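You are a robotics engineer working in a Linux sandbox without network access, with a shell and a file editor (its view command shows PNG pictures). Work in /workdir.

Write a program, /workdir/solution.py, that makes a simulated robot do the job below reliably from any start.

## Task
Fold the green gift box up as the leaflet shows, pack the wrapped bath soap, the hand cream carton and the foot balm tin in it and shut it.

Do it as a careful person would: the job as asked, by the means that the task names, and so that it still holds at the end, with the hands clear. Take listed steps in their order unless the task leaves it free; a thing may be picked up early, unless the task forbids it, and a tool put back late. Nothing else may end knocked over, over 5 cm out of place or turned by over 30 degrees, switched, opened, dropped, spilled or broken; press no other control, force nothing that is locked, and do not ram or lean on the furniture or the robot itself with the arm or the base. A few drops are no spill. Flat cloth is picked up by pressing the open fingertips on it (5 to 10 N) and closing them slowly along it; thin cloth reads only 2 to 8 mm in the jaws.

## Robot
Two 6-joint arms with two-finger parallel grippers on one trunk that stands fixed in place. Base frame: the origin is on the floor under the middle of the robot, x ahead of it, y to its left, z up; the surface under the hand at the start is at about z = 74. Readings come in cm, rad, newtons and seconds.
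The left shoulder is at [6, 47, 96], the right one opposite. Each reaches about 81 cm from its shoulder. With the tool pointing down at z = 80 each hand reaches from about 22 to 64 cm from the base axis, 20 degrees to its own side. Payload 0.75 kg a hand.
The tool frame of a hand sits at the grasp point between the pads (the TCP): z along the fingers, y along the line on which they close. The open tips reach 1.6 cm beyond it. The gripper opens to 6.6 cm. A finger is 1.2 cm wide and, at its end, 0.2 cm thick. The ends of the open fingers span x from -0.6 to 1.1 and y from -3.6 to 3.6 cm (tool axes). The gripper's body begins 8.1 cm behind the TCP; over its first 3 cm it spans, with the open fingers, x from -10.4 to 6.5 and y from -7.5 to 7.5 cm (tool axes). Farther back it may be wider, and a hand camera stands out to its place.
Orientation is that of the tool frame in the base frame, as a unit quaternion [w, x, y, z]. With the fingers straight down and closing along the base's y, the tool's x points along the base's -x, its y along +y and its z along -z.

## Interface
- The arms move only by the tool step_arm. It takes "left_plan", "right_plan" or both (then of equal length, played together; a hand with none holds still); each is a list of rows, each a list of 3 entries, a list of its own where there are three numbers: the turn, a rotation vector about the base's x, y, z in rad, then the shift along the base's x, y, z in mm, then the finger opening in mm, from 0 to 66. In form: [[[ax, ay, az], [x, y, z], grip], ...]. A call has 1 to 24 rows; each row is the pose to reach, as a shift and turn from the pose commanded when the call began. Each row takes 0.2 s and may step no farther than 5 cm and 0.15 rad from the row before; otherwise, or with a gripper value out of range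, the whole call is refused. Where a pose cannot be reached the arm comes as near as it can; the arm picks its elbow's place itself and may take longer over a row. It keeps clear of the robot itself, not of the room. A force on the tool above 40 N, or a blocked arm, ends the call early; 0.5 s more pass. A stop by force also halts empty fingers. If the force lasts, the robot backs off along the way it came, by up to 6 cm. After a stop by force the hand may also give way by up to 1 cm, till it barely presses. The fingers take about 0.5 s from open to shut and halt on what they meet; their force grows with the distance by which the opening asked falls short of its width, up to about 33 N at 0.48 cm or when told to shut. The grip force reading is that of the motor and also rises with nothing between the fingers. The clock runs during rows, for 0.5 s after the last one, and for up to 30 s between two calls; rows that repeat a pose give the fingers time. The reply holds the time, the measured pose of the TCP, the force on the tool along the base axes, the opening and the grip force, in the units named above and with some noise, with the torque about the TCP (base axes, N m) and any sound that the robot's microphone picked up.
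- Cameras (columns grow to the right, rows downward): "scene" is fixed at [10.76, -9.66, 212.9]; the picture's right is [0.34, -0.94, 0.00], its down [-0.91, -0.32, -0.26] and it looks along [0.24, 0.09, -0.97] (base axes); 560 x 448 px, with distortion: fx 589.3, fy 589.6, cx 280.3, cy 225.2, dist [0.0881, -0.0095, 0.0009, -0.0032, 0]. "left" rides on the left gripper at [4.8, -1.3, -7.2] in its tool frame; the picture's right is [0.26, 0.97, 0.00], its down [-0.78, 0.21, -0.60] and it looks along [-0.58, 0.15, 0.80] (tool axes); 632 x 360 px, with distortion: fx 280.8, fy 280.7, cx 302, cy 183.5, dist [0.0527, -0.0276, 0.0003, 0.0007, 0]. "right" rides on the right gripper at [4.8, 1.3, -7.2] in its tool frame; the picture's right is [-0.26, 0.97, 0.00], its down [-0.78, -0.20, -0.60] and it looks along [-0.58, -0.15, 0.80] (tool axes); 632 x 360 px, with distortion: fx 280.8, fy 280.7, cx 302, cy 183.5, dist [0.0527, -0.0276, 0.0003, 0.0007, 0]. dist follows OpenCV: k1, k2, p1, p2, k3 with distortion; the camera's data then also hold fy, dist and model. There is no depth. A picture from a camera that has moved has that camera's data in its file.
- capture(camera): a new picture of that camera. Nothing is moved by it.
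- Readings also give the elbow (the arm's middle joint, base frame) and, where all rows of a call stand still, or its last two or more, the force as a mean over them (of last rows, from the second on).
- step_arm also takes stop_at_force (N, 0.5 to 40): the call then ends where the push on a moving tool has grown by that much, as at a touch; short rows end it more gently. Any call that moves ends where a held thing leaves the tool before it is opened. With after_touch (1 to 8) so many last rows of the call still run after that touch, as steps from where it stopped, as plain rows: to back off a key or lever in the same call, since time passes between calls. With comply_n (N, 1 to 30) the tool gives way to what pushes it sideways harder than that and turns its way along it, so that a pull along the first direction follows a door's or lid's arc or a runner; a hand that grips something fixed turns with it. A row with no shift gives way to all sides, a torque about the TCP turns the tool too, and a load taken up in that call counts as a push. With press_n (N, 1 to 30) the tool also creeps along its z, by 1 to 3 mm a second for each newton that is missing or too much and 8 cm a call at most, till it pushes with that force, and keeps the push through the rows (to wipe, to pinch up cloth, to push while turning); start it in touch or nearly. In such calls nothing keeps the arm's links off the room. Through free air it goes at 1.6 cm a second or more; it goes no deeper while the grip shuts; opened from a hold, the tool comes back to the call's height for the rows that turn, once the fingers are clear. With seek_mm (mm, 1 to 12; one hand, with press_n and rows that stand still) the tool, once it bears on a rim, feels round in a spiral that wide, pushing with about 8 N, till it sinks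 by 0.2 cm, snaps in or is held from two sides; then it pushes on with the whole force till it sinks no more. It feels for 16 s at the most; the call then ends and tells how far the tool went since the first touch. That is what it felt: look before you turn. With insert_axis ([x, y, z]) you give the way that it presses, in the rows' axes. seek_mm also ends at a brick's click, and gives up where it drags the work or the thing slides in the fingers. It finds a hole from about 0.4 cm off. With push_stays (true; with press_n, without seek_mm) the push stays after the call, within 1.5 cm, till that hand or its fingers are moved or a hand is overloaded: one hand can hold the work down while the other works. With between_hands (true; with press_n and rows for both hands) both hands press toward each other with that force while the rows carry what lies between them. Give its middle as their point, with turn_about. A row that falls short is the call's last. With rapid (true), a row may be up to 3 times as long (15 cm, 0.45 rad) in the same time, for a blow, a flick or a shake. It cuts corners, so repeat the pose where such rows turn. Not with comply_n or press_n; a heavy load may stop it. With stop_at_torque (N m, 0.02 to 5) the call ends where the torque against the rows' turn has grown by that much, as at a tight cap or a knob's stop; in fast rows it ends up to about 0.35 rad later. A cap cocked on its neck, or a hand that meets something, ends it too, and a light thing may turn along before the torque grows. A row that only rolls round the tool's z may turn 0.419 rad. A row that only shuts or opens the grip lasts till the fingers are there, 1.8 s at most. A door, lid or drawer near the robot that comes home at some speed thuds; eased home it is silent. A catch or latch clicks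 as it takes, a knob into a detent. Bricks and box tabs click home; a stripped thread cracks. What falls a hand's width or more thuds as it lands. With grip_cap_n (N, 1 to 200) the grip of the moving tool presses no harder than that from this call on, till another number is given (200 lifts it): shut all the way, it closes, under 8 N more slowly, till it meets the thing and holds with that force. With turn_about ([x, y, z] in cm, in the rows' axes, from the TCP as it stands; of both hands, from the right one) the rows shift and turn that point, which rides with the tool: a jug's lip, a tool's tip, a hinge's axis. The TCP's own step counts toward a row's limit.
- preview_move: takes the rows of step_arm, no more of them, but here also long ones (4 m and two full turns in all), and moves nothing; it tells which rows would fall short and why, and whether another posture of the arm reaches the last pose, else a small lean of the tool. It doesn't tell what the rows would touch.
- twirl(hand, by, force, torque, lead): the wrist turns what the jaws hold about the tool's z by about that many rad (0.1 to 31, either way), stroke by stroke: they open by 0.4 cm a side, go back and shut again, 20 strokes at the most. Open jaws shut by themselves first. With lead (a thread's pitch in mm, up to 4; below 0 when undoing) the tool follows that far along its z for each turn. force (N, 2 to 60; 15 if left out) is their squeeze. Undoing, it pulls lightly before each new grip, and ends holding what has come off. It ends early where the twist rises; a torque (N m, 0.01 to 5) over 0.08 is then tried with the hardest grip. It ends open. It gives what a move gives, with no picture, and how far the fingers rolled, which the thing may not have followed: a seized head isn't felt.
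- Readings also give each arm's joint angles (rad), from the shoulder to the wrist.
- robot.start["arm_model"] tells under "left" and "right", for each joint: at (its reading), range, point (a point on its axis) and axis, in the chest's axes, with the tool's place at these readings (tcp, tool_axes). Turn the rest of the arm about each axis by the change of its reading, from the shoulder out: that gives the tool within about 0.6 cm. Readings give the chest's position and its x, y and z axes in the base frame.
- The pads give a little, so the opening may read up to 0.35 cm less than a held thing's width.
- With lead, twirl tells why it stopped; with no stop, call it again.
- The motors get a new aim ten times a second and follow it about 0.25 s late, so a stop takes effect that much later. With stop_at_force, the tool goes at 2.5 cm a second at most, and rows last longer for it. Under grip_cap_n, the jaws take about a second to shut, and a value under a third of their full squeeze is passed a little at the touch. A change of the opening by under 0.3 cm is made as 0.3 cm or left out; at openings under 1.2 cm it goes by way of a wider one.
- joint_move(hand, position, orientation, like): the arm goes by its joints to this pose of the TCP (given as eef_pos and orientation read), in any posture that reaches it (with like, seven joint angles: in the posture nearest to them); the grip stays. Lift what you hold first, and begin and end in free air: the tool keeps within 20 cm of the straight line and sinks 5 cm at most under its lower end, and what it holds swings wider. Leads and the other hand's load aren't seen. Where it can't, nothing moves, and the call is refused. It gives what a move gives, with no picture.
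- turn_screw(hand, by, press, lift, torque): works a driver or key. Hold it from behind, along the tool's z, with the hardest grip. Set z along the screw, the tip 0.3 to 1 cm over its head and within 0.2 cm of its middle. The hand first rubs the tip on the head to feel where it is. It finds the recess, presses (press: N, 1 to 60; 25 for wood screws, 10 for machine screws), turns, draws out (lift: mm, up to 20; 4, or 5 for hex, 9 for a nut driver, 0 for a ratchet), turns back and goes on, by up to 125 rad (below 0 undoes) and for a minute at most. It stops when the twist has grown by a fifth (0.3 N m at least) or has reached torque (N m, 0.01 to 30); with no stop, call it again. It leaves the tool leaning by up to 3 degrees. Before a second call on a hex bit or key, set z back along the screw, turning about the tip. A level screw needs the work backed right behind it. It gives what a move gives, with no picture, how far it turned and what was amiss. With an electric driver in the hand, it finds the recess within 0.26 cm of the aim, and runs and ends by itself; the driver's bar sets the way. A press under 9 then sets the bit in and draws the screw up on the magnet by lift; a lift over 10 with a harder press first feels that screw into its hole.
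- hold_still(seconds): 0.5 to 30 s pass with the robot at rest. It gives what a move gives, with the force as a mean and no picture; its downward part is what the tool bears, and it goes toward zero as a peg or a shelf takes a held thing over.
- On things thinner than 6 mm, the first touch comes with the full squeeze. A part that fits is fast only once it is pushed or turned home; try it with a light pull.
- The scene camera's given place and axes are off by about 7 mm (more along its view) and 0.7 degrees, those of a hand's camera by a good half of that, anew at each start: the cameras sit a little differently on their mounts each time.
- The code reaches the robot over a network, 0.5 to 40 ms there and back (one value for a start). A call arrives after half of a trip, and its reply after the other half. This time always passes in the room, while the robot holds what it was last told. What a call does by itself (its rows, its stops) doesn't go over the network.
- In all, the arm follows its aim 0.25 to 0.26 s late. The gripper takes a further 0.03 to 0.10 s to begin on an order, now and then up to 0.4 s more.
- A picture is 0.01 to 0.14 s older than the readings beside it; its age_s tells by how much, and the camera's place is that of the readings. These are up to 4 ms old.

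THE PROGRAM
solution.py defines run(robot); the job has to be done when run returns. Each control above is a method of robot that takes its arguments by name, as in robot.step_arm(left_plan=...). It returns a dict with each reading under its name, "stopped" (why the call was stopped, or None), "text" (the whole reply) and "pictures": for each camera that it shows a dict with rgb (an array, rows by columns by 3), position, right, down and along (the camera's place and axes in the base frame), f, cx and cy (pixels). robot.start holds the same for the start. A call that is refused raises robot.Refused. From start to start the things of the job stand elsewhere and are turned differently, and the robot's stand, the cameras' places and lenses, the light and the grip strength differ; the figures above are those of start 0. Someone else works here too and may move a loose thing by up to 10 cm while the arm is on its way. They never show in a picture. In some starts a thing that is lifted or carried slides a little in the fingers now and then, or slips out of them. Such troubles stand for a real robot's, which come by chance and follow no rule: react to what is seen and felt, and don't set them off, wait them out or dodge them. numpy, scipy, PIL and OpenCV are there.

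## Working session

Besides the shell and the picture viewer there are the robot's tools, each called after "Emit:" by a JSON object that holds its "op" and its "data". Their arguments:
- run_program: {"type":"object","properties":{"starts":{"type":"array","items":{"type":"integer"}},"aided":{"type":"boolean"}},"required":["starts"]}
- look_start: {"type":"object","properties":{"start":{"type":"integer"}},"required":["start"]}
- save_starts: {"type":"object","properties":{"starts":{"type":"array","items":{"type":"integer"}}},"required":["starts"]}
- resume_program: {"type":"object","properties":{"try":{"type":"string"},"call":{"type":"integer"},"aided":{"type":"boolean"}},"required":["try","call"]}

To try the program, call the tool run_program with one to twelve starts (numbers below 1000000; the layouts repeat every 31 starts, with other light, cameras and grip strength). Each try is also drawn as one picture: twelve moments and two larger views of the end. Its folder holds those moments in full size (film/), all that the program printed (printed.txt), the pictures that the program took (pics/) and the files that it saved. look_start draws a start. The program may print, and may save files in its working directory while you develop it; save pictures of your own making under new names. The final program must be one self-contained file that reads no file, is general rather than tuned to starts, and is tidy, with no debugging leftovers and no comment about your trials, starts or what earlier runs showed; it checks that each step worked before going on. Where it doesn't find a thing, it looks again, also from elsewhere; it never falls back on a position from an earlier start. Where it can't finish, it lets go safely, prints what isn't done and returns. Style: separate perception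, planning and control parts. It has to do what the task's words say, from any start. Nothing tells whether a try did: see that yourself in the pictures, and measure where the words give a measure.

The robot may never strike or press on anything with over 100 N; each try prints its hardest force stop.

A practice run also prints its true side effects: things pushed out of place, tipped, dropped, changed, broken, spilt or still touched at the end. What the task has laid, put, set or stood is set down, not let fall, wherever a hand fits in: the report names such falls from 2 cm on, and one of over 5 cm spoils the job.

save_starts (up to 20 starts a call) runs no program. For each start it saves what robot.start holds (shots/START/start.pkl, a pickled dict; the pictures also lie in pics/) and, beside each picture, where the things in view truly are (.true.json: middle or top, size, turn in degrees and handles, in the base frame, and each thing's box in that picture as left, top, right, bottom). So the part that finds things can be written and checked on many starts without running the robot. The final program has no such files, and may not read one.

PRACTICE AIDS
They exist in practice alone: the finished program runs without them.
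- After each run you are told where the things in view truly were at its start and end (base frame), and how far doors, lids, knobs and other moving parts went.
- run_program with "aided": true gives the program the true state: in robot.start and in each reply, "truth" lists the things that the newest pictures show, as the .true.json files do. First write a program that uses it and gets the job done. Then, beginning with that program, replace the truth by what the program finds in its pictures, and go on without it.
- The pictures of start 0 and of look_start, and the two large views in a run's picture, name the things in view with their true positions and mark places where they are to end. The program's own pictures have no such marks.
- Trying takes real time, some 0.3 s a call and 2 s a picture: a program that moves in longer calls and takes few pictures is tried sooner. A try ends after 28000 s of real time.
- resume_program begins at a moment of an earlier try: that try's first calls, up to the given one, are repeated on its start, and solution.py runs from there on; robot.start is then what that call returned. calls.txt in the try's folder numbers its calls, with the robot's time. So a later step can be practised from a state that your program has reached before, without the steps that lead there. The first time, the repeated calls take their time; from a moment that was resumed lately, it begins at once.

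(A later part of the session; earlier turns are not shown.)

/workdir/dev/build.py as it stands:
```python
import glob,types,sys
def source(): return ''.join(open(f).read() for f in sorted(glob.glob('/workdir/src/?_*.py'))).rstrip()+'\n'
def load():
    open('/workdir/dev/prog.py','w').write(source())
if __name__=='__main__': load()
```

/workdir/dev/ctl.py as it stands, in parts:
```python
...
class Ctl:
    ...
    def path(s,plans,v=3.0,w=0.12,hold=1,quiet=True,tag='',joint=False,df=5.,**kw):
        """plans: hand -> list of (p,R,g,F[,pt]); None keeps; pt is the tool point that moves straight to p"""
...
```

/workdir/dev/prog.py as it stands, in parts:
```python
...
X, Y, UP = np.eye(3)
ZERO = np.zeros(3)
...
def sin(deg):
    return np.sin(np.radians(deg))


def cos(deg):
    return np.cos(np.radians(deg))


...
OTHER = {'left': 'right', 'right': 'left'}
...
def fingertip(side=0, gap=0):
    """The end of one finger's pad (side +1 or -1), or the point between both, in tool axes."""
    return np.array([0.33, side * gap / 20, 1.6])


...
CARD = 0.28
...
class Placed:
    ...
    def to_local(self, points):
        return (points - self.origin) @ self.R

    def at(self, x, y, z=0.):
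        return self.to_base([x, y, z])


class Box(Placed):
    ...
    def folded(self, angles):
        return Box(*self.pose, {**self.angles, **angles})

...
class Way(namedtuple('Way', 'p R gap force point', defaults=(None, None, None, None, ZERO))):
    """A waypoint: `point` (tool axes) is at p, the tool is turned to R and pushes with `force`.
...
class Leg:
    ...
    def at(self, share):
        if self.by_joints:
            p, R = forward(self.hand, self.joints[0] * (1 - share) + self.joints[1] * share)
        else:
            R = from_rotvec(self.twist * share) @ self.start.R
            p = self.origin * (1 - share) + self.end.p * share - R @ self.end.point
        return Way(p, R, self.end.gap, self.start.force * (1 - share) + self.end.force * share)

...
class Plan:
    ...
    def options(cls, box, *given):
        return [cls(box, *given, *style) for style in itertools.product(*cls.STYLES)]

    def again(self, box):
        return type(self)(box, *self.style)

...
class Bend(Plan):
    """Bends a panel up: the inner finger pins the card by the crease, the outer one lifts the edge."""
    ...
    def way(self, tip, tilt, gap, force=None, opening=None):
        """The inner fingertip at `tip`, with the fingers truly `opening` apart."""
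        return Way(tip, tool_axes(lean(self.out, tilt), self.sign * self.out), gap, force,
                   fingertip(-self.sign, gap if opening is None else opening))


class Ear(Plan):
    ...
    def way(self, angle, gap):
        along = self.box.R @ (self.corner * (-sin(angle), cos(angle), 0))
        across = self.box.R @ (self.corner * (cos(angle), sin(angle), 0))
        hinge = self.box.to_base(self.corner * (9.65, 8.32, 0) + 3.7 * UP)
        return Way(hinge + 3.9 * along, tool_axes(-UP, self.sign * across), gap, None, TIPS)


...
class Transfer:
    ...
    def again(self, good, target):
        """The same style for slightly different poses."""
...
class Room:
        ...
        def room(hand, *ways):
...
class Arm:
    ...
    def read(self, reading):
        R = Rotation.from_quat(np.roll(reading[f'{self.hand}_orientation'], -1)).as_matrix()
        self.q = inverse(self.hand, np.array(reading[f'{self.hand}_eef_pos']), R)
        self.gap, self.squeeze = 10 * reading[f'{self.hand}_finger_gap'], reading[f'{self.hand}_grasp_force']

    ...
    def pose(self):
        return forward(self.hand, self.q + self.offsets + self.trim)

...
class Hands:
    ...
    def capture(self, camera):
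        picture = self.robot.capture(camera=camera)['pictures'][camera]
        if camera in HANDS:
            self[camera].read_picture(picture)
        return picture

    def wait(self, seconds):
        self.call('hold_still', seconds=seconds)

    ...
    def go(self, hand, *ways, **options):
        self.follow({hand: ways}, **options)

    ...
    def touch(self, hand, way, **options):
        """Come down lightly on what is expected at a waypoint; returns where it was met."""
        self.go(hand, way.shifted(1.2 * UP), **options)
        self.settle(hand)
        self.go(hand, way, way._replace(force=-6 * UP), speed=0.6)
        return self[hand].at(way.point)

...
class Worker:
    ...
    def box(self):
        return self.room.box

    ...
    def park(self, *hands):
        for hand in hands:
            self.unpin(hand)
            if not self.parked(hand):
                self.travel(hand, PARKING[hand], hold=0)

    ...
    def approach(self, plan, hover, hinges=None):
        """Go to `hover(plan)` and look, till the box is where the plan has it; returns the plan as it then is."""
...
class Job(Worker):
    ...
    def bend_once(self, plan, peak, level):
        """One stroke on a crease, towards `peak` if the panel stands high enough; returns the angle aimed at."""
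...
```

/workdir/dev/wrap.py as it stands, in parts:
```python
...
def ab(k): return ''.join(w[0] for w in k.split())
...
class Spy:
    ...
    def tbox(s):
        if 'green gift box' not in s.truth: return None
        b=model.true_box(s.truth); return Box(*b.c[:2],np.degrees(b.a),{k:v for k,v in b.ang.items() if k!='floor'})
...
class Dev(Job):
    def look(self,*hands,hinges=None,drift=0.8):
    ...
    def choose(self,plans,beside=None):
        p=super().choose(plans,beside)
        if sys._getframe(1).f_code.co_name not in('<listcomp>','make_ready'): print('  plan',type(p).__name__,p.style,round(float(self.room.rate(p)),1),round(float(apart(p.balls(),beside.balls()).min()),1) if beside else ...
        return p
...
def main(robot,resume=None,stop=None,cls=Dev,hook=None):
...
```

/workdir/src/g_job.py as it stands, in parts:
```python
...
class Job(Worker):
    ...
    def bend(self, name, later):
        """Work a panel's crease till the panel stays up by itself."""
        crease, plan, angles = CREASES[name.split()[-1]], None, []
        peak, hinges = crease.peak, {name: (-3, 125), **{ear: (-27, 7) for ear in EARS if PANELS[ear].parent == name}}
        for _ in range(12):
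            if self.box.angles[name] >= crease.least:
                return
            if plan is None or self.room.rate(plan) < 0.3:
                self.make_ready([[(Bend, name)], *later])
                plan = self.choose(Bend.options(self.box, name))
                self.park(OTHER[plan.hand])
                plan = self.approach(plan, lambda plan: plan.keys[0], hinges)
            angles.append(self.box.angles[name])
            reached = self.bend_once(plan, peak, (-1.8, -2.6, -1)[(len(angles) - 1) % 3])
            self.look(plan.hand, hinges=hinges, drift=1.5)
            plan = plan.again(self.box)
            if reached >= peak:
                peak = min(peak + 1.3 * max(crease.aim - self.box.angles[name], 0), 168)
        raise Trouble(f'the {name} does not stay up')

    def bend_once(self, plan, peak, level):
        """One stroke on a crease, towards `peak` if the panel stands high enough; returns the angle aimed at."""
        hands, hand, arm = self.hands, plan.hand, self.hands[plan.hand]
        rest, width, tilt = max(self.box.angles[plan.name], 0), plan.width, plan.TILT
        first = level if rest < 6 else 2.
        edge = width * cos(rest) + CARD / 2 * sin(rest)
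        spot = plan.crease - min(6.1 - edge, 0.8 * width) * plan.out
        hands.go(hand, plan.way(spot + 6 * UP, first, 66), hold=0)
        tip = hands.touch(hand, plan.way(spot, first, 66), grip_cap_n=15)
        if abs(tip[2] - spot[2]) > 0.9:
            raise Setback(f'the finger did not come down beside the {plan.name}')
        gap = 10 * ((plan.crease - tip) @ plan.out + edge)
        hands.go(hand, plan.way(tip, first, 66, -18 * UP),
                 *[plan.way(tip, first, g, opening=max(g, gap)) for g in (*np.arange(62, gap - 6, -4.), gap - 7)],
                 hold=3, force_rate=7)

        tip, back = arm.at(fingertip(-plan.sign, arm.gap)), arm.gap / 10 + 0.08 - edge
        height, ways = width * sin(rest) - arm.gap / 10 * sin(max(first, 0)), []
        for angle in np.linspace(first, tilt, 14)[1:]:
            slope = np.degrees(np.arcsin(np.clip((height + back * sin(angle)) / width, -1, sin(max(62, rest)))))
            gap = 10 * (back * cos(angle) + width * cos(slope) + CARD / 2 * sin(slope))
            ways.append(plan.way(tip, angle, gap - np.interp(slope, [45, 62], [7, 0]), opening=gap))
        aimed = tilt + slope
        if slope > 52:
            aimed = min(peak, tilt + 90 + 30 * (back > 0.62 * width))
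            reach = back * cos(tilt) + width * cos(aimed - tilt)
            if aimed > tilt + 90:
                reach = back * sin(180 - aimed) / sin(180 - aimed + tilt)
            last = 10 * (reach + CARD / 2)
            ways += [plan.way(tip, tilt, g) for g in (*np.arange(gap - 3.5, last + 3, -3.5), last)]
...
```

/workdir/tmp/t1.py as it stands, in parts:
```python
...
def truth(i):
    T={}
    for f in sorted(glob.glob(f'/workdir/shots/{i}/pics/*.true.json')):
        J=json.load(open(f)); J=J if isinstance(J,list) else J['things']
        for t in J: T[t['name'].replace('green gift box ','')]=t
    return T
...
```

Emit:
{"op": "run_program", "data": {"starts": [26], "aided": true}}

```text
start 26: the program ran to its end; ended at 566 s after 344 calls; force stops 0; side effects: none; picture: runs/067_start26/film.png
truly, at the start (base frame, cm): green gift box middle [43.5, 16.5, 74.1], turned 0.0 degrees; wrapped bath soap middle [48.9, -17.0, 75.1], turned -152.0 degrees; green gift box inside top [43.5, 16.7, 74.3], turned 0.0 degrees; hand cream carton middle [35.0, -32.4, 75.1], turned 73.0 degrees; foot balm tin middle [38.2, -21.6, 75.1], turned 2.0 degrees; green gift box left front ear middle [31.2, 5.3, 74.1], turned to -0.0 degrees (shut 90.0, open 0.0); green gift box left side middle [31.2, 16.6, 74.1], turned to 0.0 degrees (shut 90.0, open 0.0); green gift box front wall middle [43.5, 5.2, 74.1], turned to -0.0 degrees (shut 90.0, open 0.0); green gift box wall top middle [43.4, 2.2, 74.1], turned to -0.0 degrees (shut 90.0, open 0.0); green gift box inner wall middle [43.4, -0.8, 74.1], turned to -0.0 degrees (shut 90.0, open 0.0); green gift box left back ear middle [31.3, 27.9, 74.1], turned to 0.0 degrees (shut 90.0,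 open 0.0); green gift box back wall middle [43.6, 27.8, 74.1], turned to -0.0 degrees (shut 90.0, open 0.0); green gift box right front ear middle [55.8, 5.1, 74.1], turned to -0.0 degrees (shut 90.0, open 0.0); green gift box right side middle [55.9, 16.4, 74.1], turned to 0.0 degrees (shut 90.0, open 0.0); green gift box right back ear middle [55.9, 27.7, 74.1], turned to 0.0 degrees (shut 90.0, open 0.0); green gift box left lid wing middle [32.5, 39.1, 74.1], turned to 0.0 degrees (shut 90.0, open 0.0)
truly, at the end (base frame, cm): green gift box middle [38.3, 1.7, 74.2], turned -9.0 degrees; wrapped bath soap middle [44.9, -37.7, 75.1], turned -179.0 degrees; green gift box inside top [38.3, 1.9, 74.3], turned -9.0 degrees; hand cream carton middle [31.1, -41.8, 75.1], turned -1.0 degrees; foot balm tin middle [59.1, -37.5, 75.1], turned -99.0 degrees; green gift box wall top middle [37.0, -6.5, 79.5], turned to 88.2 degrees (shut 90.0, open 0.0); green gift box inner wall middle [37.0, -6.1, 76.9], turned to 91.0 degrees (shut 90.0, open 0.0); green gift box front wall middle [36.9, -6.8, 76.8], turned to 89.5 degrees (shut 90.0, open 0.0); green gift box left front ear middle [30.3, -5.4, 76.8], turned to 89.6 degrees (shut 90.0, open 0.0); green gift box left side middle [28.8, 3.3, 76.8], turned to 89.1 degrees (shut 90.0, open 0.0); green gift box right side middle [47.9, 0.1, 76.8], turned to 89.1 degrees (shut 90.0, open 0.0); green gift box left back ear middle [33.0, 11.8, 76.9], turned to 75.2 degrees (shut 90.0, open 0.0); green gift box right back ear middle [46.4, 9.1, 76.9], turned to 84.2 degrees (shut 90.0, open 0.0); green gift box back wall middle [40.2, 12.9, 74.2], turned to -0.2 degrees (shut 90.0, open 0.0); green gift box lid middle [41.9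, 23.6, 74.1], turned to 0.1 degrees (shut 90.0, open 0.0); green gift box left lid wing middle [30.9, 25.7, 74.2], turned to 0.1 degrees (shut 90.0, open 0.0)
truly, parts that move: green gift box left front ear turns from 90 (shut) to 0 (open) degrees: -0 at the start, -30.6 to 160.5 on the way, 89.6 at the end; green gift box left side turns from 90 (shut) to 0 (open) degrees: 0 at the start, 0 to 147.7 on the way, 89.1 at the end; green gift box front wall turns from 90 (shut) to 0 (open) degrees: -0 at the start, -0.1 to 90.9 on the way, 89.5 at the end; green gift box wall top turns from 90 (shut) to 0 (open) degrees: -0 at the start, -0.1 to 96.5 on the way, 88.2 at the end; green gift box inner wall turns from 90 (shut) to 0 (open) degrees: -0 at the start, -0.1 to 109.2 on the way, 91 at the end; green gift box left back ear turns from 90 (shut) to 0 (open) degrees: 0 at the start, -30.5 to 159.8 on the way, 75.2 at the end; green gift box back wall turns from 90 (shut) to 0 (open) degrees: -0 at the start, -1.3 to 2.1 on the way, -0.2 at the end; green gift box right front ear turns from 90 (shut) to 0 (open) degrees: -0 at the start, -27.9 to 157.8 on the way, 89.6 at the end
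6 -0.6] lbe=-11/-12 trim[-0.1  0.1  0. ]0.3 w0.000
  #183 fold_ear l [40.8 18.1 -5.1] e[ 1.  -0.6 -0.4] lbe=84/85 ls=84/85 trim[-0.   0.1 -0. ]0.4 w0.001
== 6 #183 fold the right front ear in [158s] lbe=85 lfe=-12 ls=85 rbe=84 rfe=-11 rs=84
  move Carry ('left side', 'left', 1, 0, 0) [40.8 18.1 -5.1] -> [ 39.5   0.  -10. ]
  #188 goods soap[ 49.9 -17.1  27.7]e[ 1.  -0.1 -0.3] z75.1 t0
  #202 goods soap[ 46.  -38.    0.4]e[ 1.1 -0.3 -0.6] z75.1 t0
  #204 goods tin[ 38.8 -21.6  85.3]e[ 0.6 -0.   0. ] z75.1 t0
  #221 goods tin[ 60.3 -37.9 162.8]e[ 1.2 -0.4  0. ] z75.1 t0
  #224 approach l [40.8 18.1 -5.1] e[ 1.  -0.6 -0.4]  trim[-0.   0.   0.2]0.4 w0.000
  #232 move_box l [ 39.5   0.2 -10. ] e[ 0.8 -0.5 -0.4]  trim[0.3 0.  0.3]0.4 w0.000
  plan Ear ('right front ear', -1) 3.3 
  plan Pin ('left', (0, np.float64(11.5)), 30, 0, 270) 13.5 10.1
  #235 approach l [ 39.5   0.2 -10. ] e[ 0.8 -0.5 -0.3]  trim[0.1 0.2 0.2]0.6 w0.000
  #244 approach r [39.6  0.1 -9.9] e[ 0.9 -0.5 -0.3] rfe=-10/-11 trim[0.  0.  0.1]0.7 w0.000
  #254 fold_ear r [ 39.6   0.1 -10. ] e[ 0.9 -0.5 -0.2] rfe=84/84 rs=85/85 trim[-0.1 -0.   0. ]0.4 w0.002
== 7 #254 fold the left front ear in [200s] lbe=84 lfe=-12 ls=84 rbe=84 rfe=84 rs=85
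  plan Ear ('left front ear', -1) 2.3 
  #257 approach r [ 39.6   0.1 -10. ] e[ 0.9 -0.5 -0.2] lfe=-11/-12 trim[ 0.  -0.   0.1]0.6 w0.000
  #267 fold_ear r [ 39.5   0.1 -10.2] e[ 0.8 -0.5 -0.3] lfe=85/85 ls=85/85 trim[ 0.  -0.2 -0.1]0.5 w0.002
== 8 #267 roll the front wall over the ears [213s] lbe=84 lfe=85 ls=85 rbe=84 rfe=84 rs=85
  #271 goods carton[ 35.6 -32.5  72.8]e[ 0.6 -0.1 -0.2] z75.1 t0
  #286 goods carton[ 32.1 -42.  179.3]e[ 1.  -0.2  0.3] z75.1 t0
  plan Front (1,) 6.6 
  plan Pin ('left', (0, 5), 30, 25, 180) 6.4 3.4
  #289 approach l [ 39.5   0.1 -10.2] e[ 0.8 -0.6 -0.3]  trim[0.3 0.3 0.1]0.4 w0.002
  #298 approach r [ 39.6   0.  -10.2] e[ 0.9 -0.5 -0.5] fw=-1/0 wt=2/0 iw=-0/-0 trim[-0.1  0.  -0.3]0.5 w0.000
  #319 crease_front r [ 39.4   0.  -11. ] e[ 0.8 -0.6 -0.5] fw=44/29 wt=18/43 iw=12/7 trim[0.4 0.6 0.3]0.7 w0.004
  #322 approach r [ 39.4   0.1 -10.9] e[ 0.8 -0.5 -0.4] fw=38/29 wt=20/43 iw=18/7 trim[0.1 0.2 0.1]0.6 w0.000
  #332 latch_front  [ 39.3   1.  -10. ] e[ 0.9 -0.5 -0.3]  w0.000
  plan Seat (-6, 60, 50, 315) 1.4 3.5
    !338 ['heard: click, click']
  #344 latch_front r [ 39.    1.2 -10.2] e[ 0.7 -0.5 -0.9] fw=92/90 wt=40/88 iw=46/91 trim[ 0.   0.1 -0. ]0.2 w0.001
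#344 [273s] fw=90 iw=91 lbe=75 lfe=90 ls=89 rbe=84 rfe=90 rs=89 wt=88
```

```bash
cd /workdir && cat > solution.py <<'E'
import sys; sys.path.insert(0,'/workdir/dev')
from wrap import *
def run(robot): main(robot,resume=(67,9))
E
```

```text
(no output)
```

Emit:
{"op": "resume_program", "data": {"try": "067_start26", "call": 344, "aided": true}}

```text
start 26: the program ran to its end; ended at 834 s after 134 calls; force stops 0; side effects: none; picture: runs/068_start26/film.png
truly, at the start (base frame, cm): green gift box middle [43.5, 16.5, 74.1], turned 0.0 degrees; wrapped bath soap middle [48.9, -17.0, 75.1], turned -152.0 degrees; green gift box inside top [43.5, 16.7, 74.3], turned 0.0 degrees; hand cream carton middle [35.0, -32.4, 75.1], turned 73.0 degrees; foot balm tin middle [38.2, -21.6, 75.1], turned 2.0 degrees; green gift box left front ear middle [31.2, 5.3, 74.1], turned to -0.0 degrees (shut 90.0, open 0.0); green gift box left side middle [31.2, 16.6, 74.1], turned to 0.0 degrees (shut 90.0, open 0.0); green gift box front wall middle [43.5, 5.2, 74.1], turned to -0.0 degrees (shut 90.0, open 0.0); green gift box wall top middle [43.4, 2.2, 74.1], turned to -0.0 degrees (shut 90.0, open 0.0); green gift box inner wall middle [43.4, -0.8, 74.1], turned to -0.0 degrees (shut 90.0, open 0.0); green gift box left back ear middle [31.3, 27.9, 74.1], turned to 0.0 degrees (shut 90.0, open 0.0); green gift box back wall middle [43.6, 27.8, 74.1], turned to -0.0 degrees (shut 90.0, open 0.0); green gift box right front ear middle [55.8, 5.1, 74.1], turned to -0.0 degrees (shut 90.0, open 0.0); green gift box right side middle [55.9, 16.4, 74.1], turned to 0.0 degrees (shut 90.0, open 0.0); green gift box right back ear middle [55.9,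 27.7, 74.1], turned to 0.0 degrees (shut 90.0, open 0.0); green gift box left lid wing middle [32.5, 39.1, 74.1], turned to 0.0 degrees (shut 90.0, open 0.0)
truly, at the end (base frame, cm): green gift box middle [30.8, 4.9, 74.2], turned -9.0 degrees; wrapped bath soap middle [44.9, -37.7, 75.1], turned -179.0 degrees; green gift box inside top [30.8, 5.0, 74.3], turned -9.0 degrees; hand cream carton middle [31.1, -41.8, 75.1], turned -1.0 degrees; foot balm tin middle [59.1, -37.5, 75.1], turned -99.0 degrees; green gift box right lid wing middle [43.6, 25.6, 76.2], turned to 83.3 degrees (shut 90.0, open 0.0); green gift box lid middle [34.2, 26.7, 74.1], turned to 0.0 degrees (shut 90.0, open 0.0); green gift box right back ear middle [38.8, 12.3, 76.8], turned to 84.0 degrees (shut 90.0, open 0.0); green gift box lid flap middle [35.9, 36.9, 74.2], turned to 0.4 degrees (shut 90.0, open 0.0); green gift box back wall middle [32.6, 16.1, 74.2], turned to -0.0 degrees (shut 90.0, open 0.0); green gift box left back ear middle [25.4, 14.9, 76.8], turned to 75.3 degrees (shut 90.0, open 0.0); green gift box left lid wing middle [23.2, 28.8, 74.2], turned to 0.6 degrees (shut 90.0, open 0.0); green gift box right side middle [40.4, 3.3, 76.8], turned to 89.1 degrees (shut 90.0, open 0.0); green gift box left side middle [21.2, 6.4, 76.8], turned to 89.1 degrees (shut 90.0, open 0.0); leaflet middle [77.2, 19.2, 87.3], turned -92.0 degrees; green gift box right front ear middle [36.2, -4.4, 76.8], turned to 89.6 degrees (shut 90.0, open 0.0)
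truly, parts that move: green gift box left front ear turns from 90 (shut) to 0 (open) degrees: -0 at the start, -30.6 to 160.5 on the way, 89.6 at the end; green gift box left side turns from 90 (shut) to 0 (open) degrees: 0 at the start, 0 to 147.7 on the way, 89.1 at the end; green gift box front wall turns from 90 (shut) to 0 (open) degrees: -0 at the start, -0.1 to 90.9 on the way, 89.5 at the end; green gift box wall top turns from 90 (shut) to 0 (open) degrees: -0 at the start, -0.1 to 96.5 on the way, 88 at the end; green gift box inner wall turns from 90 (shut) to 0 (open) degrees: -0 at the start, -0.1 to 109.2 on the way, 91.2 at the end; green gift box left back ear turns from 90 (shut) to 0 (open) degrees: 0 at the start, -30.5 to 159.8 on the way, 75.3 at the end; green gift box back wall turns from 90 (shut) to 0 (open) degrees: -0 at the start, -1.3 to 2.1 on the way, -0 at the end; green gift box right front ear turns from 90 (shut) to 0 (open) degrees: -0 at the start, -27.9 to 157.8 on the way, 89.6 at the end
== 9 #344 fold the right lid wing [0s] fw=90 iw=91 lbe=75 lfe=90 ls=89 rbe=84 rfe=90 rs=89 wt=88
  plan Bend ('right lid wing', 'left', 1, 0) 6.7 
  #348 approach l [ 39.    1.2 -10.1] e[ 0.7 -0.5 -0.8] rlw=4/0 trim[ 0.  -0.   0.2]0.9 w0.002
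  #359 bend l [ 38.5   1.6 -11. ] e[ 0.7 -0.4 -0.7] rlw=7/0 trim[-0.1 -0.1  0.1]0.6 w0.001
  #370 bend l [ 38.    1.9 -11.8] e[ 0.7 -0.5 -0.7] rlw=7/0 trim[-0.  -0.1  0.1]0.8 w0.001
  #381 bend l [ 38.    2.  -12.7] e[ 0.8 -0.5 -0.6] rlw=6/0 trim[0.  0.1 0.2]0.8 w0.001
  #392 bend l [ 37.3   2.5 -13.5] e[ 0.7 -0.5 -0.8] rlw=6/0 trim[ 0.  -0.1  0.1]0.9 w0.001
  #402 bend l [ 36.7   2.8 -13.8] e[ 0.6 -0.5 -0.8] rlw=5/0 trim[0.  0.2 0.3]0.8 w0.000
  #413 bend l [ 36.2   3.1 -14.3] e[ 0.7 -0.4 -0.9] rlw=12/6 trim[-0.1 -0.1  0.1]0.8 w0.000
  #422 bend l [ 35.5   3.5 -15.1] e[ 0.6 -0.4 -1. ] rlw=11/6 trim[-0.1  0.1  0.2]0.9 w0.000
  #433 bend l [ 35.    3.8 -15.1] e[ 0.7 -0.4 -0.8] rlw=13/11 trim[-0.2  0.1  0.1]0.6 w0.001
  #445 bend l [ 34.5   3.7 -12.1] e[ 0.7 -0.4 -0.8] rlw=20/24 trim[-0. -0. -0.]0.8 w0.001
  #457 bend l [ 32.8   4.  -10.5] e[ 0.7 -0.4 -0.9] rlw=26/31 trim[0.  0.1 0.2]0.6 w0.000
  #468 bend l [32.2  4.  -9.7] e[ 0.6 -0.5 -0.9] rlw=45/49 trim[0.1 0.2 0.2]0.6 w0.000
  #478 bend l [31.4  4.4 -9.9] e[ 0.6 -0.5 -0.9] rlw=80/83 trim[0.  0.  0.2]0.6 w0.000
FAILED Trouble('the right lid wing does not stay up')
#478 [112s] fw=90 iw=91 lbe=75 lfe=90 ls=89 rbe=84 rfe=90 rlw=83 rs=89 wt=88
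```

```bash
cd /workdir && grep -n "def bend" -A48 dev/skills.py | head -120
```

```text
(no output)
```

```bash
cd /workdir && cat >> dev/wrap.py <<'E'
class Trace(Dev):
    """prints state after each go() made from the named functions"""
    who=('bend_once',); cam=None
    def install(self):
        H=self.hands; f0=H.follow; S=H.robot; me=self
        def follow(plans,**kw):
            f0(plans,**kw)
            fr=sys._getframe(1); names=[]
            while fr and len(names)<4: names.append((fr.f_code.co_name,fr.f_lineno)); fr=fr.f_back
            hit=[n for n in names if n[0] in me.who]
            if hit and 'settle' not in [n[0] for n in names] and 'travel' not in [n[0] for n in names]:
                h=list(plans)[0]; a=H[h]; H.capture(me.cam or h); S.pics[-1]['tag']=f'{hit[0][0]}:{hit[0][1]}'
                b=me.box; np.set_printoptions(precision=2)
                print(f"      #{S.n} L{hit[0][1]} {h[0]} +{b.to_local(a.at(fingertip(1,a.gap)))} -{b.to_local(a.at(fingertip(-1,a.gap)))} g{a.gap:.0f}/{a.goal.gap:.0f}/{a.squeeze:.0f} F{np.array(S.last[h+'_wrist_force']).round().astype(int)} T{S.tbox().pose} "+' '.join(f"{ab(k)}={S.truth[k]['now']:.0f}" for k in me.show)); np.set_printoptions(precision=1)
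        H.follow=follow
E
cat > solution.py <<'E'
import sys; sys.path.insert(0,'/workdir/dev')
from wrap import *
def hook(J):
    J.show=['right lid wing']; J.install(); name='right lid wing'; hinges={name:(-3,125)}
    plan=J.choose(Bend.options(J.box,name)); J.park(OTHER[plan.hand]); plan=J.approach(plan,lambda p:p.keys[0],hinges)
    for lv in (-1.8,-3.5):
        J.room.box=J.box.folded({name:0}); J.bend_once(plan,156,lv); J.look('left',hinges=hinges,drift=1.5); plan=plan.again(J.box)
def run(robot): main(robot,resume=(67,9),cls=Trace,hook=hook)
E
```

```text
(no output)
```

Emit:
{"op": "resume_program", "data": {"try": "067_start26", "call": 344, "aided": true}}

```text
start 26: the program ran to its end; ended at 622 s after 39 calls; force stops 0; side effects: none; picture: runs/069_start26/film.png
truly, at the start (base frame, cm): green gift box middle [43.5, 16.5, 74.1], turned 0.0 degrees; wrapped bath soap middle [48.9, -17.0, 75.1], turned -152.0 degrees; green gift box inside top [43.5, 16.7, 74.3], turned 0.0 degrees; hand cream carton middle [35.0, -32.4, 75.1], turned 73.0 degrees; foot balm tin middle [38.2, -21.6, 75.1], turned 2.0 degrees; green gift box left front ear middle [31.2, 5.3, 74.1], turned to -0.0 degrees (shut 90.0, open 0.0); green gift box left side middle [31.2, 16.6, 74.1], turned to 0.0 degrees (shut 90.0, open 0.0); green gift box front wall middle [43.5, 5.2, 74.1], turned to -0.0 degrees (shut 90.0, open 0.0); green gift box wall top middle [43.4, 2.2, 74.1], turned to -0.0 degrees (shut 90.0, open 0.0); green gift box inner wall middle [43.4, -0.8, 74.1], turned to -0.0 degrees (shut 90.0, open 0.0); green gift box left back ear middle [31.3, 27.9, 74.1], turned to 0.0 degrees (shut 90.0, open 0.0); green gift box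 back wall middle [43.6, 27.8, 74.1], turned to -0.0 degrees (shut 90.0, open 0.0); green gift box right front ear middle [55.8, 5.1, 74.1], turned to -0.0 degrees (shut 90.0, open 0.0); green gift box right side middle [55.9, 16.4, 74.1], turned to 0.0 degrees (shut 90.0, open 0.0); green gift box right back ear middle [55.9, 27.7, 74.1], turned to 0.0 degrees (shut 90.0, open 0.0); green gift box left lid wing middle [32.5, 39.1, 74.1], turned to 0.0 degrees (shut 90.0, open 0.0)
truly, at the end (base frame, cm): green gift box middle [37.0, 2.3, 74.1], turned -9.0 degrees; wrapped bath soap middle [44.9, -37.7, 75.1], turned -179.0 degrees; green gift box inside top [37.0, 2.4, 74.3], turned -9.0 degrees; hand cream carton middle [31.1, -41.8, 75.1], turned -1.0 degrees; foot balm tin middle [59.1, -37.5, 75.1], turned -99.0 degrees; green gift box right lid wing middle [51.3, 22.8, 75.1], turned to 28.5 degrees (shut 90.0, open 0.0); green gift box lid middle [40.3, 24.1, 74.1], turned to -0.0 degrees (shut 90.0, open 0.0); green gift box right back ear middle [45.0, 9.8, 76.8], turned to 84.2 degrees (shut 90.0, open 0.0); green gift box lid flap middle [41.9, 34.4, 74.2], turned to 0.2 degrees (shut 90.0, open 0.0); green gift box back wall middle [38.7, 13.5, 74.1], turned to 0.0 degrees (shut 90.0, open 0.0); leaflet middle [77.2, 19.2, 87.3], turned -92.0 degrees; green gift box right side middle [46.6, 0.8, 76.8], turned to 89.1 degrees (shut 90.0, open 0.0); green gift box left back ear middle [31.6, 12.3, 76.8], turned to 75.2 degrees (shut 90.0, open 0.0); green gift box left lid wing middle [29.3, 26.2, 74.2], turned to 0.4 degrees (shut 90.0, open 0.0); green gift box left side middle [27.4, 3.7, 76.8], turned to 89.1 degrees (shut 90.0, open 0.0); green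 gift box wall top middle [35.7, -6.0, 79.5], turned to 88.2 degrees (shut 90.0, open 0.0)
truly, parts that move: green gift box left front ear turns from 90 (shut) to 0 (open) degrees: -0 at the start, -0 to -0 on the way, -0 at the end; green gift box left side turns from 90 (shut) to 0 (open) degrees: 0 at the start, 0 to 89.1 on the way, 89.1 at the end; green gift box front wall turns from 90 (shut) to 0 (open) degrees: -0 at the start, -0 to 89.5 on the way, 89.5 at the end; green gift box wall top turns from 90 (shut) to 0 (open) degrees: -0 at the start, -0 to 88.2 on the way, 88.2 at the end; green gift box inner wall turns from 90 (shut) to 0 (open) degrees: -0 at the start, -0 to 91 on the way, 91 at the end; green gift box left back ear turns from 90 (shut) to 0 (open) degrees: 0 at the start, 0 to 75.2 on the way, 75.2 at the end; green gift box back wall turns from 90 (shut) to 0 (open) degrees: -0 at the start, -0.2 to -0 on the way, 0 at the end; green gift box right front ear turns from 90 (shut) to 0 (open) degrees: -0 at the start, -0 to 89.6 on the way, 89.6 at the end
  plan Bend ('right lid wing', 'left', 1, 0) 6.7 
  #348 approach l [ 39.    1.2 -10.1] e[ 0.7 -0.5 -0.7] rlw=3/0 trim[0.  0.1 0.3]0.7 w0.001
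      #350 L1794 l +[13.94 24.27  5.86] -[ 7.39 24.31  6.03] g66/66/0 F[1 0 1] T[38.3   1.7  -9.37] rlw=0
      #352 L1795 l +[14.01 24.24  0.9 ] -[ 7.47 24.29  1.09] g66/66/0 F[ 0 -1  2] T[38.3   1.7  -9.35] rlw=0
      #357 L1795 l +[14.08 24.02  0.35] -[ 7.49 24.    0.56] g66/66/0 F[ 0  0 12] T[38.3   1.7  -9.35] rlw=0
      #359 L1799 l +[13.63 24.01  0.37] -[ 7.51 23.99  0.58] g61/54/14 F[ 5 -3 20] T[38.3   1.7  -9.35] rlw=1
      #361 L1817 l +[11.16 24.23  4.36] -[ 8.24 24.12  1.03] g44/47/0 F[ 4 -3 16] T[37.7   1.9  -8.84] rlw=10
      #363 L1820 l +[14.53 24.25  9.02] -[ 8.16 24.26  9.03] g64/66/0 F[-1  1 -3] T[37.7   2.1  -9.56] rlw=10
  #365 hook l [ 38.4   1.6 -10.3] e[ 0.7 -0.5 -0.8] rlw=11/10 trim[-0.1 -0.1  0.1]0.9 w0.001
      #367 L1794 l +[13.92 23.86  6.15] -[ 7.55 23.85  6.49] g64/66/0 F[1 1 1] T[37.7   2.1  -9.56] rlw=10
      #369 L1795 l +[14.05 23.76  1.53] -[ 7.69 23.77  1.89] g64/66/0 F[ 2 -1  2] T[37.7   2.1  -9.57] rlw=10
      #374 L1795 l +[14.09 23.83  0.02] -[ 7.69 23.85  0.36] g64/66/2 F[ 0  0 12] T[37.7   2.1  -9.57] rlw=10
      #376 L1799 l +[13.59 23.87  0.05] -[ 7.84 23.88  0.38] g58/53/13 F[ 2 -2 19] T[37.8   2.1  -9.66] rlw=10
      #379 L1817 l +[11.47 24.29  4.07] -[ 8.59 24.17  0.85] g43/46/0 F[ 8 -2 15] T[37.1   2.   -6.86] rlw=29
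      #381 L1820 l +[15.19 24.17  9.14] -[ 8.6  24.15  9.09] g66/66/0 F[-1  0 -2] T[37.    2.3  -8.64] rlw=28
  #383 hook l [37.7  1.7 -9.4] e[ 0.7 -0.6 -0.7] rlw=27/28 trim[ 0. -0.  0.]0.8 w0.001
#383 [27s] fw=90 iw=91 lbe=75 lfe=90 ls=89 rbe=84 rfe=90 rlw=28 rs=89 wt=88
```

```bash
cd /workdir && cat > solution.py <<'E'
import sys; sys.path.insert(0,'/workdir/dev')
from wrap import *
def hook(J):
    name='right lid wing'; hinges={name:(-3,125)}; H=J.hands; S=H.robot
    plan=J.choose(Bend.options(J.box,name)); J.park(OTHER[plan.hand]); plan=J.approach(plan,lambda p:p.keys[0],hinges)
    hand=plan.hand; arm=H[hand]; width=plan.width
    def st(tag):
        H.capture(hand); b=J.box
        return f" {tag}: a{S.truth[name]['now']:.0f} g{arm.gap:.1f}/{arm.squeeze:.0f} in{b.to_local(arm.at(fingertip(-plan.sign,arm.gap)))[0]:.2f} F{S.last[hand+'_wrist_force'][2]:.0f} bx{S.tbox().pose[0]:.1f}"
    for first,pin,cap,n in [(-2.6,18,15,6),(-2.6,26,15,6),(-2.6,26,15,3),(-2.6,26,11,6),(-2.6,18,11,6),(-2.6,26,19,6),(-3.5,26,15,6),(-1.8,26,15,6),(-4.5,26,15,6)]:
        edge=width; spot=plan.crease-(6.1-edge)*plan.out
        H.go(hand,plan.way(spot+3*UP,first,66),hold=0)
        tip=H.touch(hand,plan.way(spot,first,66),grip_cap_n=cap)
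        gap=10*((plan.crease-tip)@plan.out+edge)
        H.go(hand,plan.way(tip,first,66,-pin*UP),*[plan.way(tip,first,g,opening=max(g,gap)) for g in (*np.arange(62,gap-6,-4.),gap-7)],hold=3,force_rate=7)
        o=f'{first} pin{pin} cap{cap} n{n}'+st('shut')
        tip,back=arm.at(fingertip(-plan.sign,arm.gap)),arm.gap/10+0.08-edge; ways=[]
        for angle in np.linspace(first,18,n+1)[1:]:
            slope=np.degrees(np.arcsin(back*sin(angle)/width)); gap=10*(back*cos(angle)+width*cos(slope)+CARD/2*sin(slope))
            ways.append(plan.way(tip,angle,gap-7,opening=gap))
        H.go(hand,*ways,turn_rate=0.14); o+=st('up'); H.wait(2); o+=st('later'); print(o)
        H.go(hand,Way(gap=66),plan.way(tip,0,66),Way(force=ZERO),plan.way(tip+8*UP,0,66),force_rate=8)
        J.look(hand,hinges={},drift=1.5); plan=plan.again(J.box); print('     rest',S.truth[name]['now'])
def run(robot): main(robot,resume=(67,9),cls=Trace,hook=hook)
E
```

```text
(no output)
```

Emit:
{"op": "resume_program", "data": {"try": "067_start26", "call": 344, "aided": true}}

```text
start 26: the program ran to its end; ended at 723 s after 125 calls; force stops 0; side effects: none; picture: runs/070_start26/film.png
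truly, at the start (base frame, cm): green gift box middle [43.5, 16.5, 74.1], turned 0.0 degrees; wrapped bath soap middle [48.9, -17.0, 75.1], turned -152.0 degrees; green gift box inside top [43.5, 16.7, 74.3], turned 0.0 degrees; hand cream carton middle [35.0, -32.4, 75.1], turned 73.0 degrees; foot balm tin middle [38.2, -21.6, 75.1], turned 2.0 degrees; green gift box left front ear middle [31.2, 5.3, 74.1], turned to -0.0 degrees (shut 90.0, open 0.0); green gift box left side middle [31.2, 16.6, 74.1], turned to 0.0 degrees (shut 90.0, open 0.0); green gift box front wall middle [43.5, 5.2, 74.1], turned to -0.0 degrees (shut 90.0, open 0.0); green gift box wall top middle [43.4, 2.2, 74.1], turned to -0.0 degrees (shut 90.0, open 0.0); green gift box inner wall middle [43.4, -0.8, 74.1], turned to -0.0 degrees (shut 90.0, open 0.0); green gift box left back ear middle [31.3, 27.9, 74.1], turned to 0.0 degrees (shut 90.0, open 0.0); green gift box back wall middle [43.6, 27.8, 74.1], turned to -0.0 degrees (shut 90.0, open 0.0); green gift box right front ear middle [55.8, 5.1, 74.1], turned to -0.0 degrees (shut 90.0, open 0.0); green gift box right side middle [55.9, 16.4, 74.1], turned to 0.0 degrees (shut 90.0, open 0.0); green gift box right back ear middle [55.9, 27.7, 74.1], turned to 0.0 degrees (shut 90.0, open 0.0); green gift box left lid wing middle [32.5, 39.1, 74.1], turned to 0.0 degrees (shut 90.0, open 0.0)
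truly, at the end (base frame, cm): green gift box middle [36.6, 2.4, 74.2], turned -9.0 degrees; wrapped bath soap middle [44.9, -37.7, 75.1], turned -179.0 degrees; green gift box inside top [36.6, 2.6, 74.3], turned -9.0 degrees; hand cream carton middle [31.1, -41.8, 75.1], turned -1.0 degrees; foot balm tin middle [59.1, -37.5, 75.1], turned -99.0 degrees; green gift box right lid wing middle [50.8, 22.9, 75.3], turned to 35.0 degrees (shut 90.0, open 0.0); green gift box lid middle [40.0, 24.3, 74.1], turned to 0.1 degrees (shut 90.0, open 0.0); green gift box right back ear middle [44.6, 9.9, 76.9], turned to 84.1 degrees (shut 90.0, open 0.0); green gift box lid flap middle [41.6, 34.5, 74.2], turned to 0.5 degrees (shut 90.0, open 0.0); green gift box back wall middle [38.3, 13.6, 74.2], turned to -0.1 degrees (shut 90.0, open 0.0); green gift box right side middle [46.1, 0.9, 76.8], turned to 89.1 degrees (shut 90.0, open 0.0); green gift box left back ear middle [31.2, 12.4, 76.9], turned to 75.2 degrees (shut 90.0, open 0.0); leaflet middle [77.2, 19.2, 87.3], turned -92.0 degrees; green gift box left lid wing middle [28.9, 26.4, 74.2], turned to 0.9 degrees (shut 90.0, open 0.0); green gift box left side middle [27.0, 3.9, 76.8], turned to 89.1 degrees (shut 90.0, open 0.0); green gift box right front ear middle [42.0, -6.9, 76.8], turned to 89.6 degrees (shut 90.0, open 0.0)
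truly, parts that move: green gift box left front ear turns from 90 (shut) to 0 (open) degrees: -0 at the start, -0 to -0 on the way, -0 at the end; green gift box left side turns from 90 (shut) to 0 (open) degrees: 0 at the start, 0 to 89.1 on the way, 89.1 at the end; green gift box front wall turns from 90 (shut) to 0 (open) degrees: -0 at the start, -0 to 89.5 on the way, 89.5 at the end; green gift box wall top turns from 90 (shut) to 0 (open) degrees: -0 at the start, -0 to 88.2 on the way, 88.1 at the end; green gift box inner wall turns from 90 (shut) to 0 (open) degrees: -0 at the start, -0 to 91.1 on the way, 91.1 at the end; green gift box left back ear turns from 90 (shut) to 0 (open) degrees: 0 at the start, 0 to 75.2 on the way, 75.2 at the end; green gift box back wall turns from 90 (shut) to 0 (open) degrees: -0 at the start, -0.3 to -0 on the way, -0.1 at the end; green gift box right front ear turns from 90 (shut) to 0 (open) degrees: -0 at the start, -0 to 89.6 on the way, 89.6 at the end
  plan Bend ('right lid wing', 'left', 1, 0) 6.7 
  #348 approach l [ 39.    1.2 -10.2] e[ 0.7 -0.5 -0.8] rlw=5/0 trim[ 0.  -0.1  0. ]0.8 w0.001
-2.6 pin18 cap15 n6 shut: a1 g61.2/14 in7.52 F22 bx38.3 up: a28 g59.0/10 in7.70 F19 bx38.3 later: a29 g59.0/10 in7.70 F18 bx38.3
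  #361 hook l [ 38.8   1.3 -10.2] e[ 0.6 -0.5 -0.8]  trim[-0.   0.2  0.3]0.9 w0.001
     rest 10.3
-2.6 pin26 cap15 n6 shut: a10 g60.1/14 in7.45 F29 bx38.2 up: a39 g57.2/7 in7.59 F25 bx38.2 later: a39 g57.2/7 in7.59 F26 bx38.2
  #373 hook l [ 38.7   1.3 -10.2] e[ 0.7 -0.5 -0.9]  trim[0.1 0.2 0.2]1.1 w0.001
     rest 16.9
-2.6 pin26 cap15 n3 shut: a17 g59.0/10 in7.45 F29 bx38.1 up: a46 g55.1/5 in7.69 F28 bx38.1 later: a47 g55.1/5 in7.69 F28 bx38.1
  #386 hook l [ 38.7   1.3 -10.1] e[ 0.7 -0.6 -0.9]  trim[0.1 0.2 0.3]0.8 w0.001
     rest 21.7
-2.6 pin26 cap11 n6 shut: a22 g55.4/7 in7.60 F32 bx38.0 up: a51 g51.1/3 in7.74 F26 bx38.0 later: a51 g51.1/3 in7.74 F26 bx38.0
  #400 hook l [ 38.4   1.5 -10.1] e[ 0.7 -0.5 -0.9]  trim[0.2 0.2 0.1]0.8 w0.001
     rest 25.3
-2.6 pin18 cap11 n6 shut: a26 g56.2/7 in7.52 F23 bx37.7 up: a57 g50.4/2 in7.75 F17 bx37.7 later: a57 g50.4/1 in7.74 F18 bx37.7
  #413 hook l [38.2  1.5 -9.8] e[ 0.7 -0.5 -0.9]  trim[0.2 0.4 0.1]0.6 w0.001
     rest 29.1
-2.6 pin26 cap19 n6 shut: a29 g56.5/2 in7.44 F32 bx37.5 up: a61 g50.0/0 in7.63 F28 bx37.5 later: a61 g50.0/0 in7.64 F28 bx37.5
  #428 hook l [38.   1.6 -9.6] e[ 0.8 -0.5 -0.7]  trim[0.2 0.4 0.2]0.1 w0.001
     rest 32.1
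-3.5 pin26 cap15 n6 shut: a32 g57.6/8 in8.04 F25 bx37.4 up: a50 g50.0/0 in8.23 F27 bx37.4 later: a50 g50.0/0 in8.22 F26 bx37.4
  #440 hook l [37.8  1.7 -9.8] e[ 0.7 -0.5 -0.6]  trim[0.3 0.3 0.2]0.6 w0.001
     rest 32.4
-1.8 pin26 cap15 n6 shut: a32 g53.6/4 in7.64 F36 bx37.1 up: a64 g46.8/0 in7.84 F30 bx37.1 later: a64 g46.8/0 in7.82 F28 bx37.1
  #454 hook l [37.5  1.8 -9.7] e[ 0.7 -0.5 -0.7]  trim[0.3 0.4 0.2]0.4 w0.002
     rest 34.6
-4.5 pin26 cap15 n6 shut: a35 g55.8/7 in8.52 F20 bx36.8 up: a45 g48.2/0 in8.80 F22 bx36.9 later: a45 g48.2/0 in8.79 F22 bx36.9
  #469 hook l [37.3  1.9 -9.5] e[ 0.7 -0.5 -0.6]  trim[0.5 0.6 0.4]0.7 w0.002
     rest 35.0
#469 [76s] fw=90 iw=91 lbe=75 lfe=90 ls=89 rbe=84 rfe=90 rlw=35 rs=89 wt=88
```

```bash
cd /workdir && python3 - <<'E'
p='src/g_job.py'; s=open(p).read()
s=s.replace("(-1.8, -2.6, -1)[(len(angles) - 1) % 3]","(-2.5, -2, -3.2)[(len(angles) - 1) % 3]")
s=s.replace("first = level if rest < 6 else 2.","first = level if rest < 10 else -1.")
s=s.replace("""plan.way(tip, first, 66, -18 * UP),
                 *[plan.way(tip, first, g, opening=max(g, gap)) for g in (*np.arange(62, gap - 6, -4.), gap - 7)],
                 hold=3, force_rate=7)""","""plan.way(tip, first, 66, -22 * UP),
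                 *[plan.way(tip, first, g, opening=max(g, gap)) for g in (*np.arange(62, gap - 8, -4.), gap - 9)],
                 hold=3, force_rate=8)""")
s=s.replace("gap - np.interp(slope, [45, 62], [7, 0])","gap - np.interp(slope, [25, 45, 62], [12, 8, 0])")
s=s.replace("width * sin(rest) - arm.gap / 10 * sin(max(first, 0)), []","width * sin(rest), []")
open(p,'w').write(s)
E
python3 dev/build.py
cat > solution.py <<'E'
import sys; sys.path.insert(0,'/workdir/dev')
from wrap import *
def run(robot): main(robot,resume=(67,9))
E
```

```text
(no output)
```

Emit:
{"op": "resume_program", "data": {"try": "067_start26", "call": 344, "aided": true}}

```text
start 26: the program ran to its end; ended at 1174 s after 359 calls; force stops 0; side effects: gb box lid is still touched; picture: runs/071_start26/film.png
truly, at the start (base frame, cm): green gift box middle [43.5, 16.5, 74.1], turned 0.0 degrees; wrapped bath soap middle [48.9, -17.0, 75.1], turned -152.0 degrees; green gift box inside top [43.5, 16.7, 74.3], turned 0.0 degrees; hand cream carton middle [35.0, -32.4, 75.1], turned 73.0 degrees; foot balm tin middle [38.2, -21.6, 75.1], turned 2.0 degrees; green gift box left front ear middle [31.2, 5.3, 74.1], turned to -0.0 degrees (shut 90.0, open 0.0); green gift box left side middle [31.2, 16.6, 74.1], turned to 0.0 degrees (shut 90.0, open 0.0); green gift box front wall middle [43.5, 5.2, 74.1], turned to -0.0 degrees (shut 90.0, open 0.0); green gift box wall top middle [43.4, 2.2, 74.1], turned to -0.0 degrees (shut 90.0, open 0.0); green gift box inner wall middle [43.4, -0.8, 74.1], turned to -0.0 degrees (shut 90.0, open 0.0); green gift box left back ear middle [31.3, 27.9, 74.1], turned to 0.0 degrees (shut 90.0, open 0.0); green gift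 box back wall middle [43.6, 27.8, 74.1], turned to -0.0 degrees (shut 90.0, open 0.0); green gift box right front ear middle [55.8, 5.1, 74.1], turned to -0.0 degrees (shut 90.0, open 0.0); green gift box right side middle [55.9, 16.4, 74.1], turned to 0.0 degrees (shut 90.0, open 0.0); green gift box right back ear middle [55.9, 27.7, 74.1], turned to 0.0 degrees (shut 90.0, open 0.0); green gift box left lid wing middle [32.5, 39.1, 74.1], turned to 0.0 degrees (shut 90.0, open 0.0)
truly, at the end (base frame, cm): green gift box middle [32.7, -20.3, 74.1], turned -5.0 degrees; wrapped bath soap middle [41.3, -37.6, 75.1], turned -180.0 degrees; green gift box inside top [32.7, -20.1, 74.3], turned -5.0 degrees; hand cream carton middle [28.0, -21.5, 75.4], turned 92.0 degrees; foot balm tin middle [35.1, -16.3, 75.4], turned 93.0 degrees; green gift box wall top middle [32.0, -28.6, 79.5], turned to 87.5 degrees (shut 90.0, open 0.0); green gift box back wall middle [33.6, -9.2, 75.2], turned to 24.2 degrees (shut 90.0, open 0.0); green gift box front wall middle [32.0, -28.9, 76.8], turned to 89.5 degrees (shut 90.0, open 0.0); green gift box inner wall middle [32.0, -28.2, 76.9], turned to 91.7 degrees (shut 90.0, open 0.0); green gift box lid middle [33.2, -13.9, 80.4], turned to 125.6 degrees (shut 90.0, open 0.0); green gift box lid flap middle [32.5, -22.7, 83.3], turned to 64.6 degrees (shut 90.0, open 0.0); green gift box left lid wing middle [24.3, -14.4, 78.8], turned to 99.0 degrees (shut 90.0, open 0.0); green gift box left back ear middle [23.9, -14.1, 76.8], turned to 172.0 degrees (shut 90.0, open 0.0); green gift box right lid wing middle [42.0, -15.9, 78.8], turned to 99.2 degrees (shut 90.0, open 0.0); green gift box right back ear middle [42.4,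 -15.7, 76.8], turned to 171.9 degrees (shut 90.0, open 0.0); green gift box left side middle [23.0, -19.5, 76.8], turned to 89.1 degrees (shut 90.0, open 0.0)
truly, parts that move: green gift box left front ear turns from 90 (shut) to 0 (open) degrees: -0 at the start, -0 to 89.6 on the way, 89.6 at the end; green gift box left side turns from 90 (shut) to 0 (open) degrees: 0 at the start, 0 to 89.1 on the way, 89.1 at the end; green gift box front wall turns from 90 (shut) to 0 (open) degrees: -0 at the start, -0 to 90.5 on the way, 89.5 at the end; green gift box wall top turns from 90 (shut) to 0 (open) degrees: -0 at the start, -0 to 88.2 on the way, 87.5 at the end; green gift box inner wall turns from 90 (shut) to 0 (open) degrees: -0 at the start, -0 to 91.7 on the way, 91.7 at the end; green gift box left back ear turns from 90 (shut) to 0 (open) degrees: 0 at the start, 0 to 172 on the way, 172 at the end; green gift box back wall turns from 90 (shut) to 0 (open) degrees: -0 at the start, -0.2 to 46.2 on the way, 24.2 at the end; green gift box right front ear turns from 90 (shut) to 0 (open) degrees: -0 at the start, -0 to 89.6 on the way, 89.6 at the end
 z75.4 t0
== 16 #566 shut the lid [175s] bw=12 fw=90 iw=92 lbe=88 lfe=90 llw=91 ls=89 l=49 lf=65 rbe=87 rfe=90 rlw=92 rs=89 wt=88
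  plan Tuck (1,) 7.9 
  #569 approach r [35.6  1.9 -7.3] e[ 0.6 -0.5 -0.1] bw=28/12 l=33/49 trim[-0.3 -0.4  0.1]0.5 w0.001
  plan LidPush (1,) 13.2 
  #580 shut r [ 35.7   4.2 -13. ] e[ 0.6  1.8 -5.7] l=66/126 lf=36/67 trim[ 0.1  0.9 -0.3]0.2 w0.064
  #589 shut r [ 35.7   4.4 -10.8] e[ 0.7  2.  -3.4] l=69/126 lf=35/67 trim[ 0.1  1.3 -0.2]0.5 w0.053
Trying again: the flap did not go in.
  plan Tuck (1,) 5.7 
  #598 approach r [35.5  1.6 -7.5] e[ 0.5 -0.4 -0.5] bw=38/20 l=59/78 trim[ 0.  -0.2 -0.1]0.2 w0.007
  #601 approach r [35.5  1.5 -7.4] e[ 0.5 -0.5 -0.3] bw=34/20 l=63/78 trim[-0.  -0.3 -0.1]0.3 w0.007
  plan LidPush (1,) 13.2 
  #607 shut r [35.5  1.5 -7.4] e[ 1.4  7.2 -1. ] l=55/78 lf=35/67 trim[0. 0. 0.]0.0 w0.279
Trying again: the box does not look as it should.
  plan Tuck (1,) 7.8 
  #616 approach r [34.7 -5.2 -1.9] e[0.6 0.5 4.5] bw=53/20 l=45/78 trim[ 0.1  0.5 -0.1]0.4 w0.029
  #619 approach r [34.6 -6.  -6.4] e[ 0.5 -0.3 -0.1] bw=44/20 l=51/78 trim[ 0.  -0.2 -0.1]0.3 w0.013
  plan LidPush (1,) 12.0 
  #625 shut r [34.6 -6.  -6.4] e[ 1.2  6.6 -1.1] l=55/78 lf=35/67 trim[0. 0. 0.]0.0 w0.269
Trying again: the box does not look as it should.
  plan Tuck (1,) 8.9 
  #634 approach r [ 34.  -12.4  -3.2] e[0.6 0.2 2. ] bw=43/20 l=56/78 trim[ 0.2  0.4 -0. ]0.5 w0.015
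  #637 approach r [ 34.1 -13.   -5.2] e[ 0.7 -0.4 -0. ] bw=27/20 l=74/78 trim[-0.  -0.2 -0.1]0.2 w0.007
  plan LidPush (1,) 10.7 
  #643 shut r [ 34.1 -13.   -5.2] e[ 1.4  7.7 -0.7] l=55/78 lf=35/68 trim[0. 0. 0.]0.0 w0.278
Trying again: the box does not look as it should.
  #651 goods soap:-
  #652 goods soap[ 35.5 -24.4  84.7]e[ 1.2 -0.7 -1.3] z75.4 t0
  #655 goods soap[ 35.3 -23.8  84.9]e[ 1.  -0.7 -0.1] z75.4 t0
  #673 goods soap[ 42.1 -37.9 177.8]e[ 0.8 -0.3 -2.2] z75.1 t0
  plan Tuck (1,) 8.8 
  #677 approach r [ 33.2 -20.   -3.9] e[0.5 0.1 0.8] bw=40/14 l=27/56 trim[ 0.   0.1 -0.1]0.4 w0.020
  #680 approach r [ 33.2 -20.4  -4.6] e[ 0.5 -0.3  0.2] bw=31/14 l=37/56 trim[-0.2 -0.1 -0.1]0.6 w0.008
  plan LidPush (1,) 2.2 
  #692 shut r [ 32.9 -17.3  -7.7] e[ 0.2  2.8 -2.8] l=61/126 lf=43/61 trim[0.1 0.9 0.6]0.7 w0.053
  #703 shut r [ 33.1 -16.9  -7.1] e[ 0.4  3.4 -2.4] l=69/126 lf=33/65 trim[ 0.1  1.2 -0.1]0.2 w0.044
FAILED Setback('the flap did not go in')
#703 [284s] bw=24 fw=90 iw=92 lbe=172 lfe=90 llw=99 ls=89 l=126 lf=65 rbe=172 rfe=90 rlw=99 rs=89 wt=88
```

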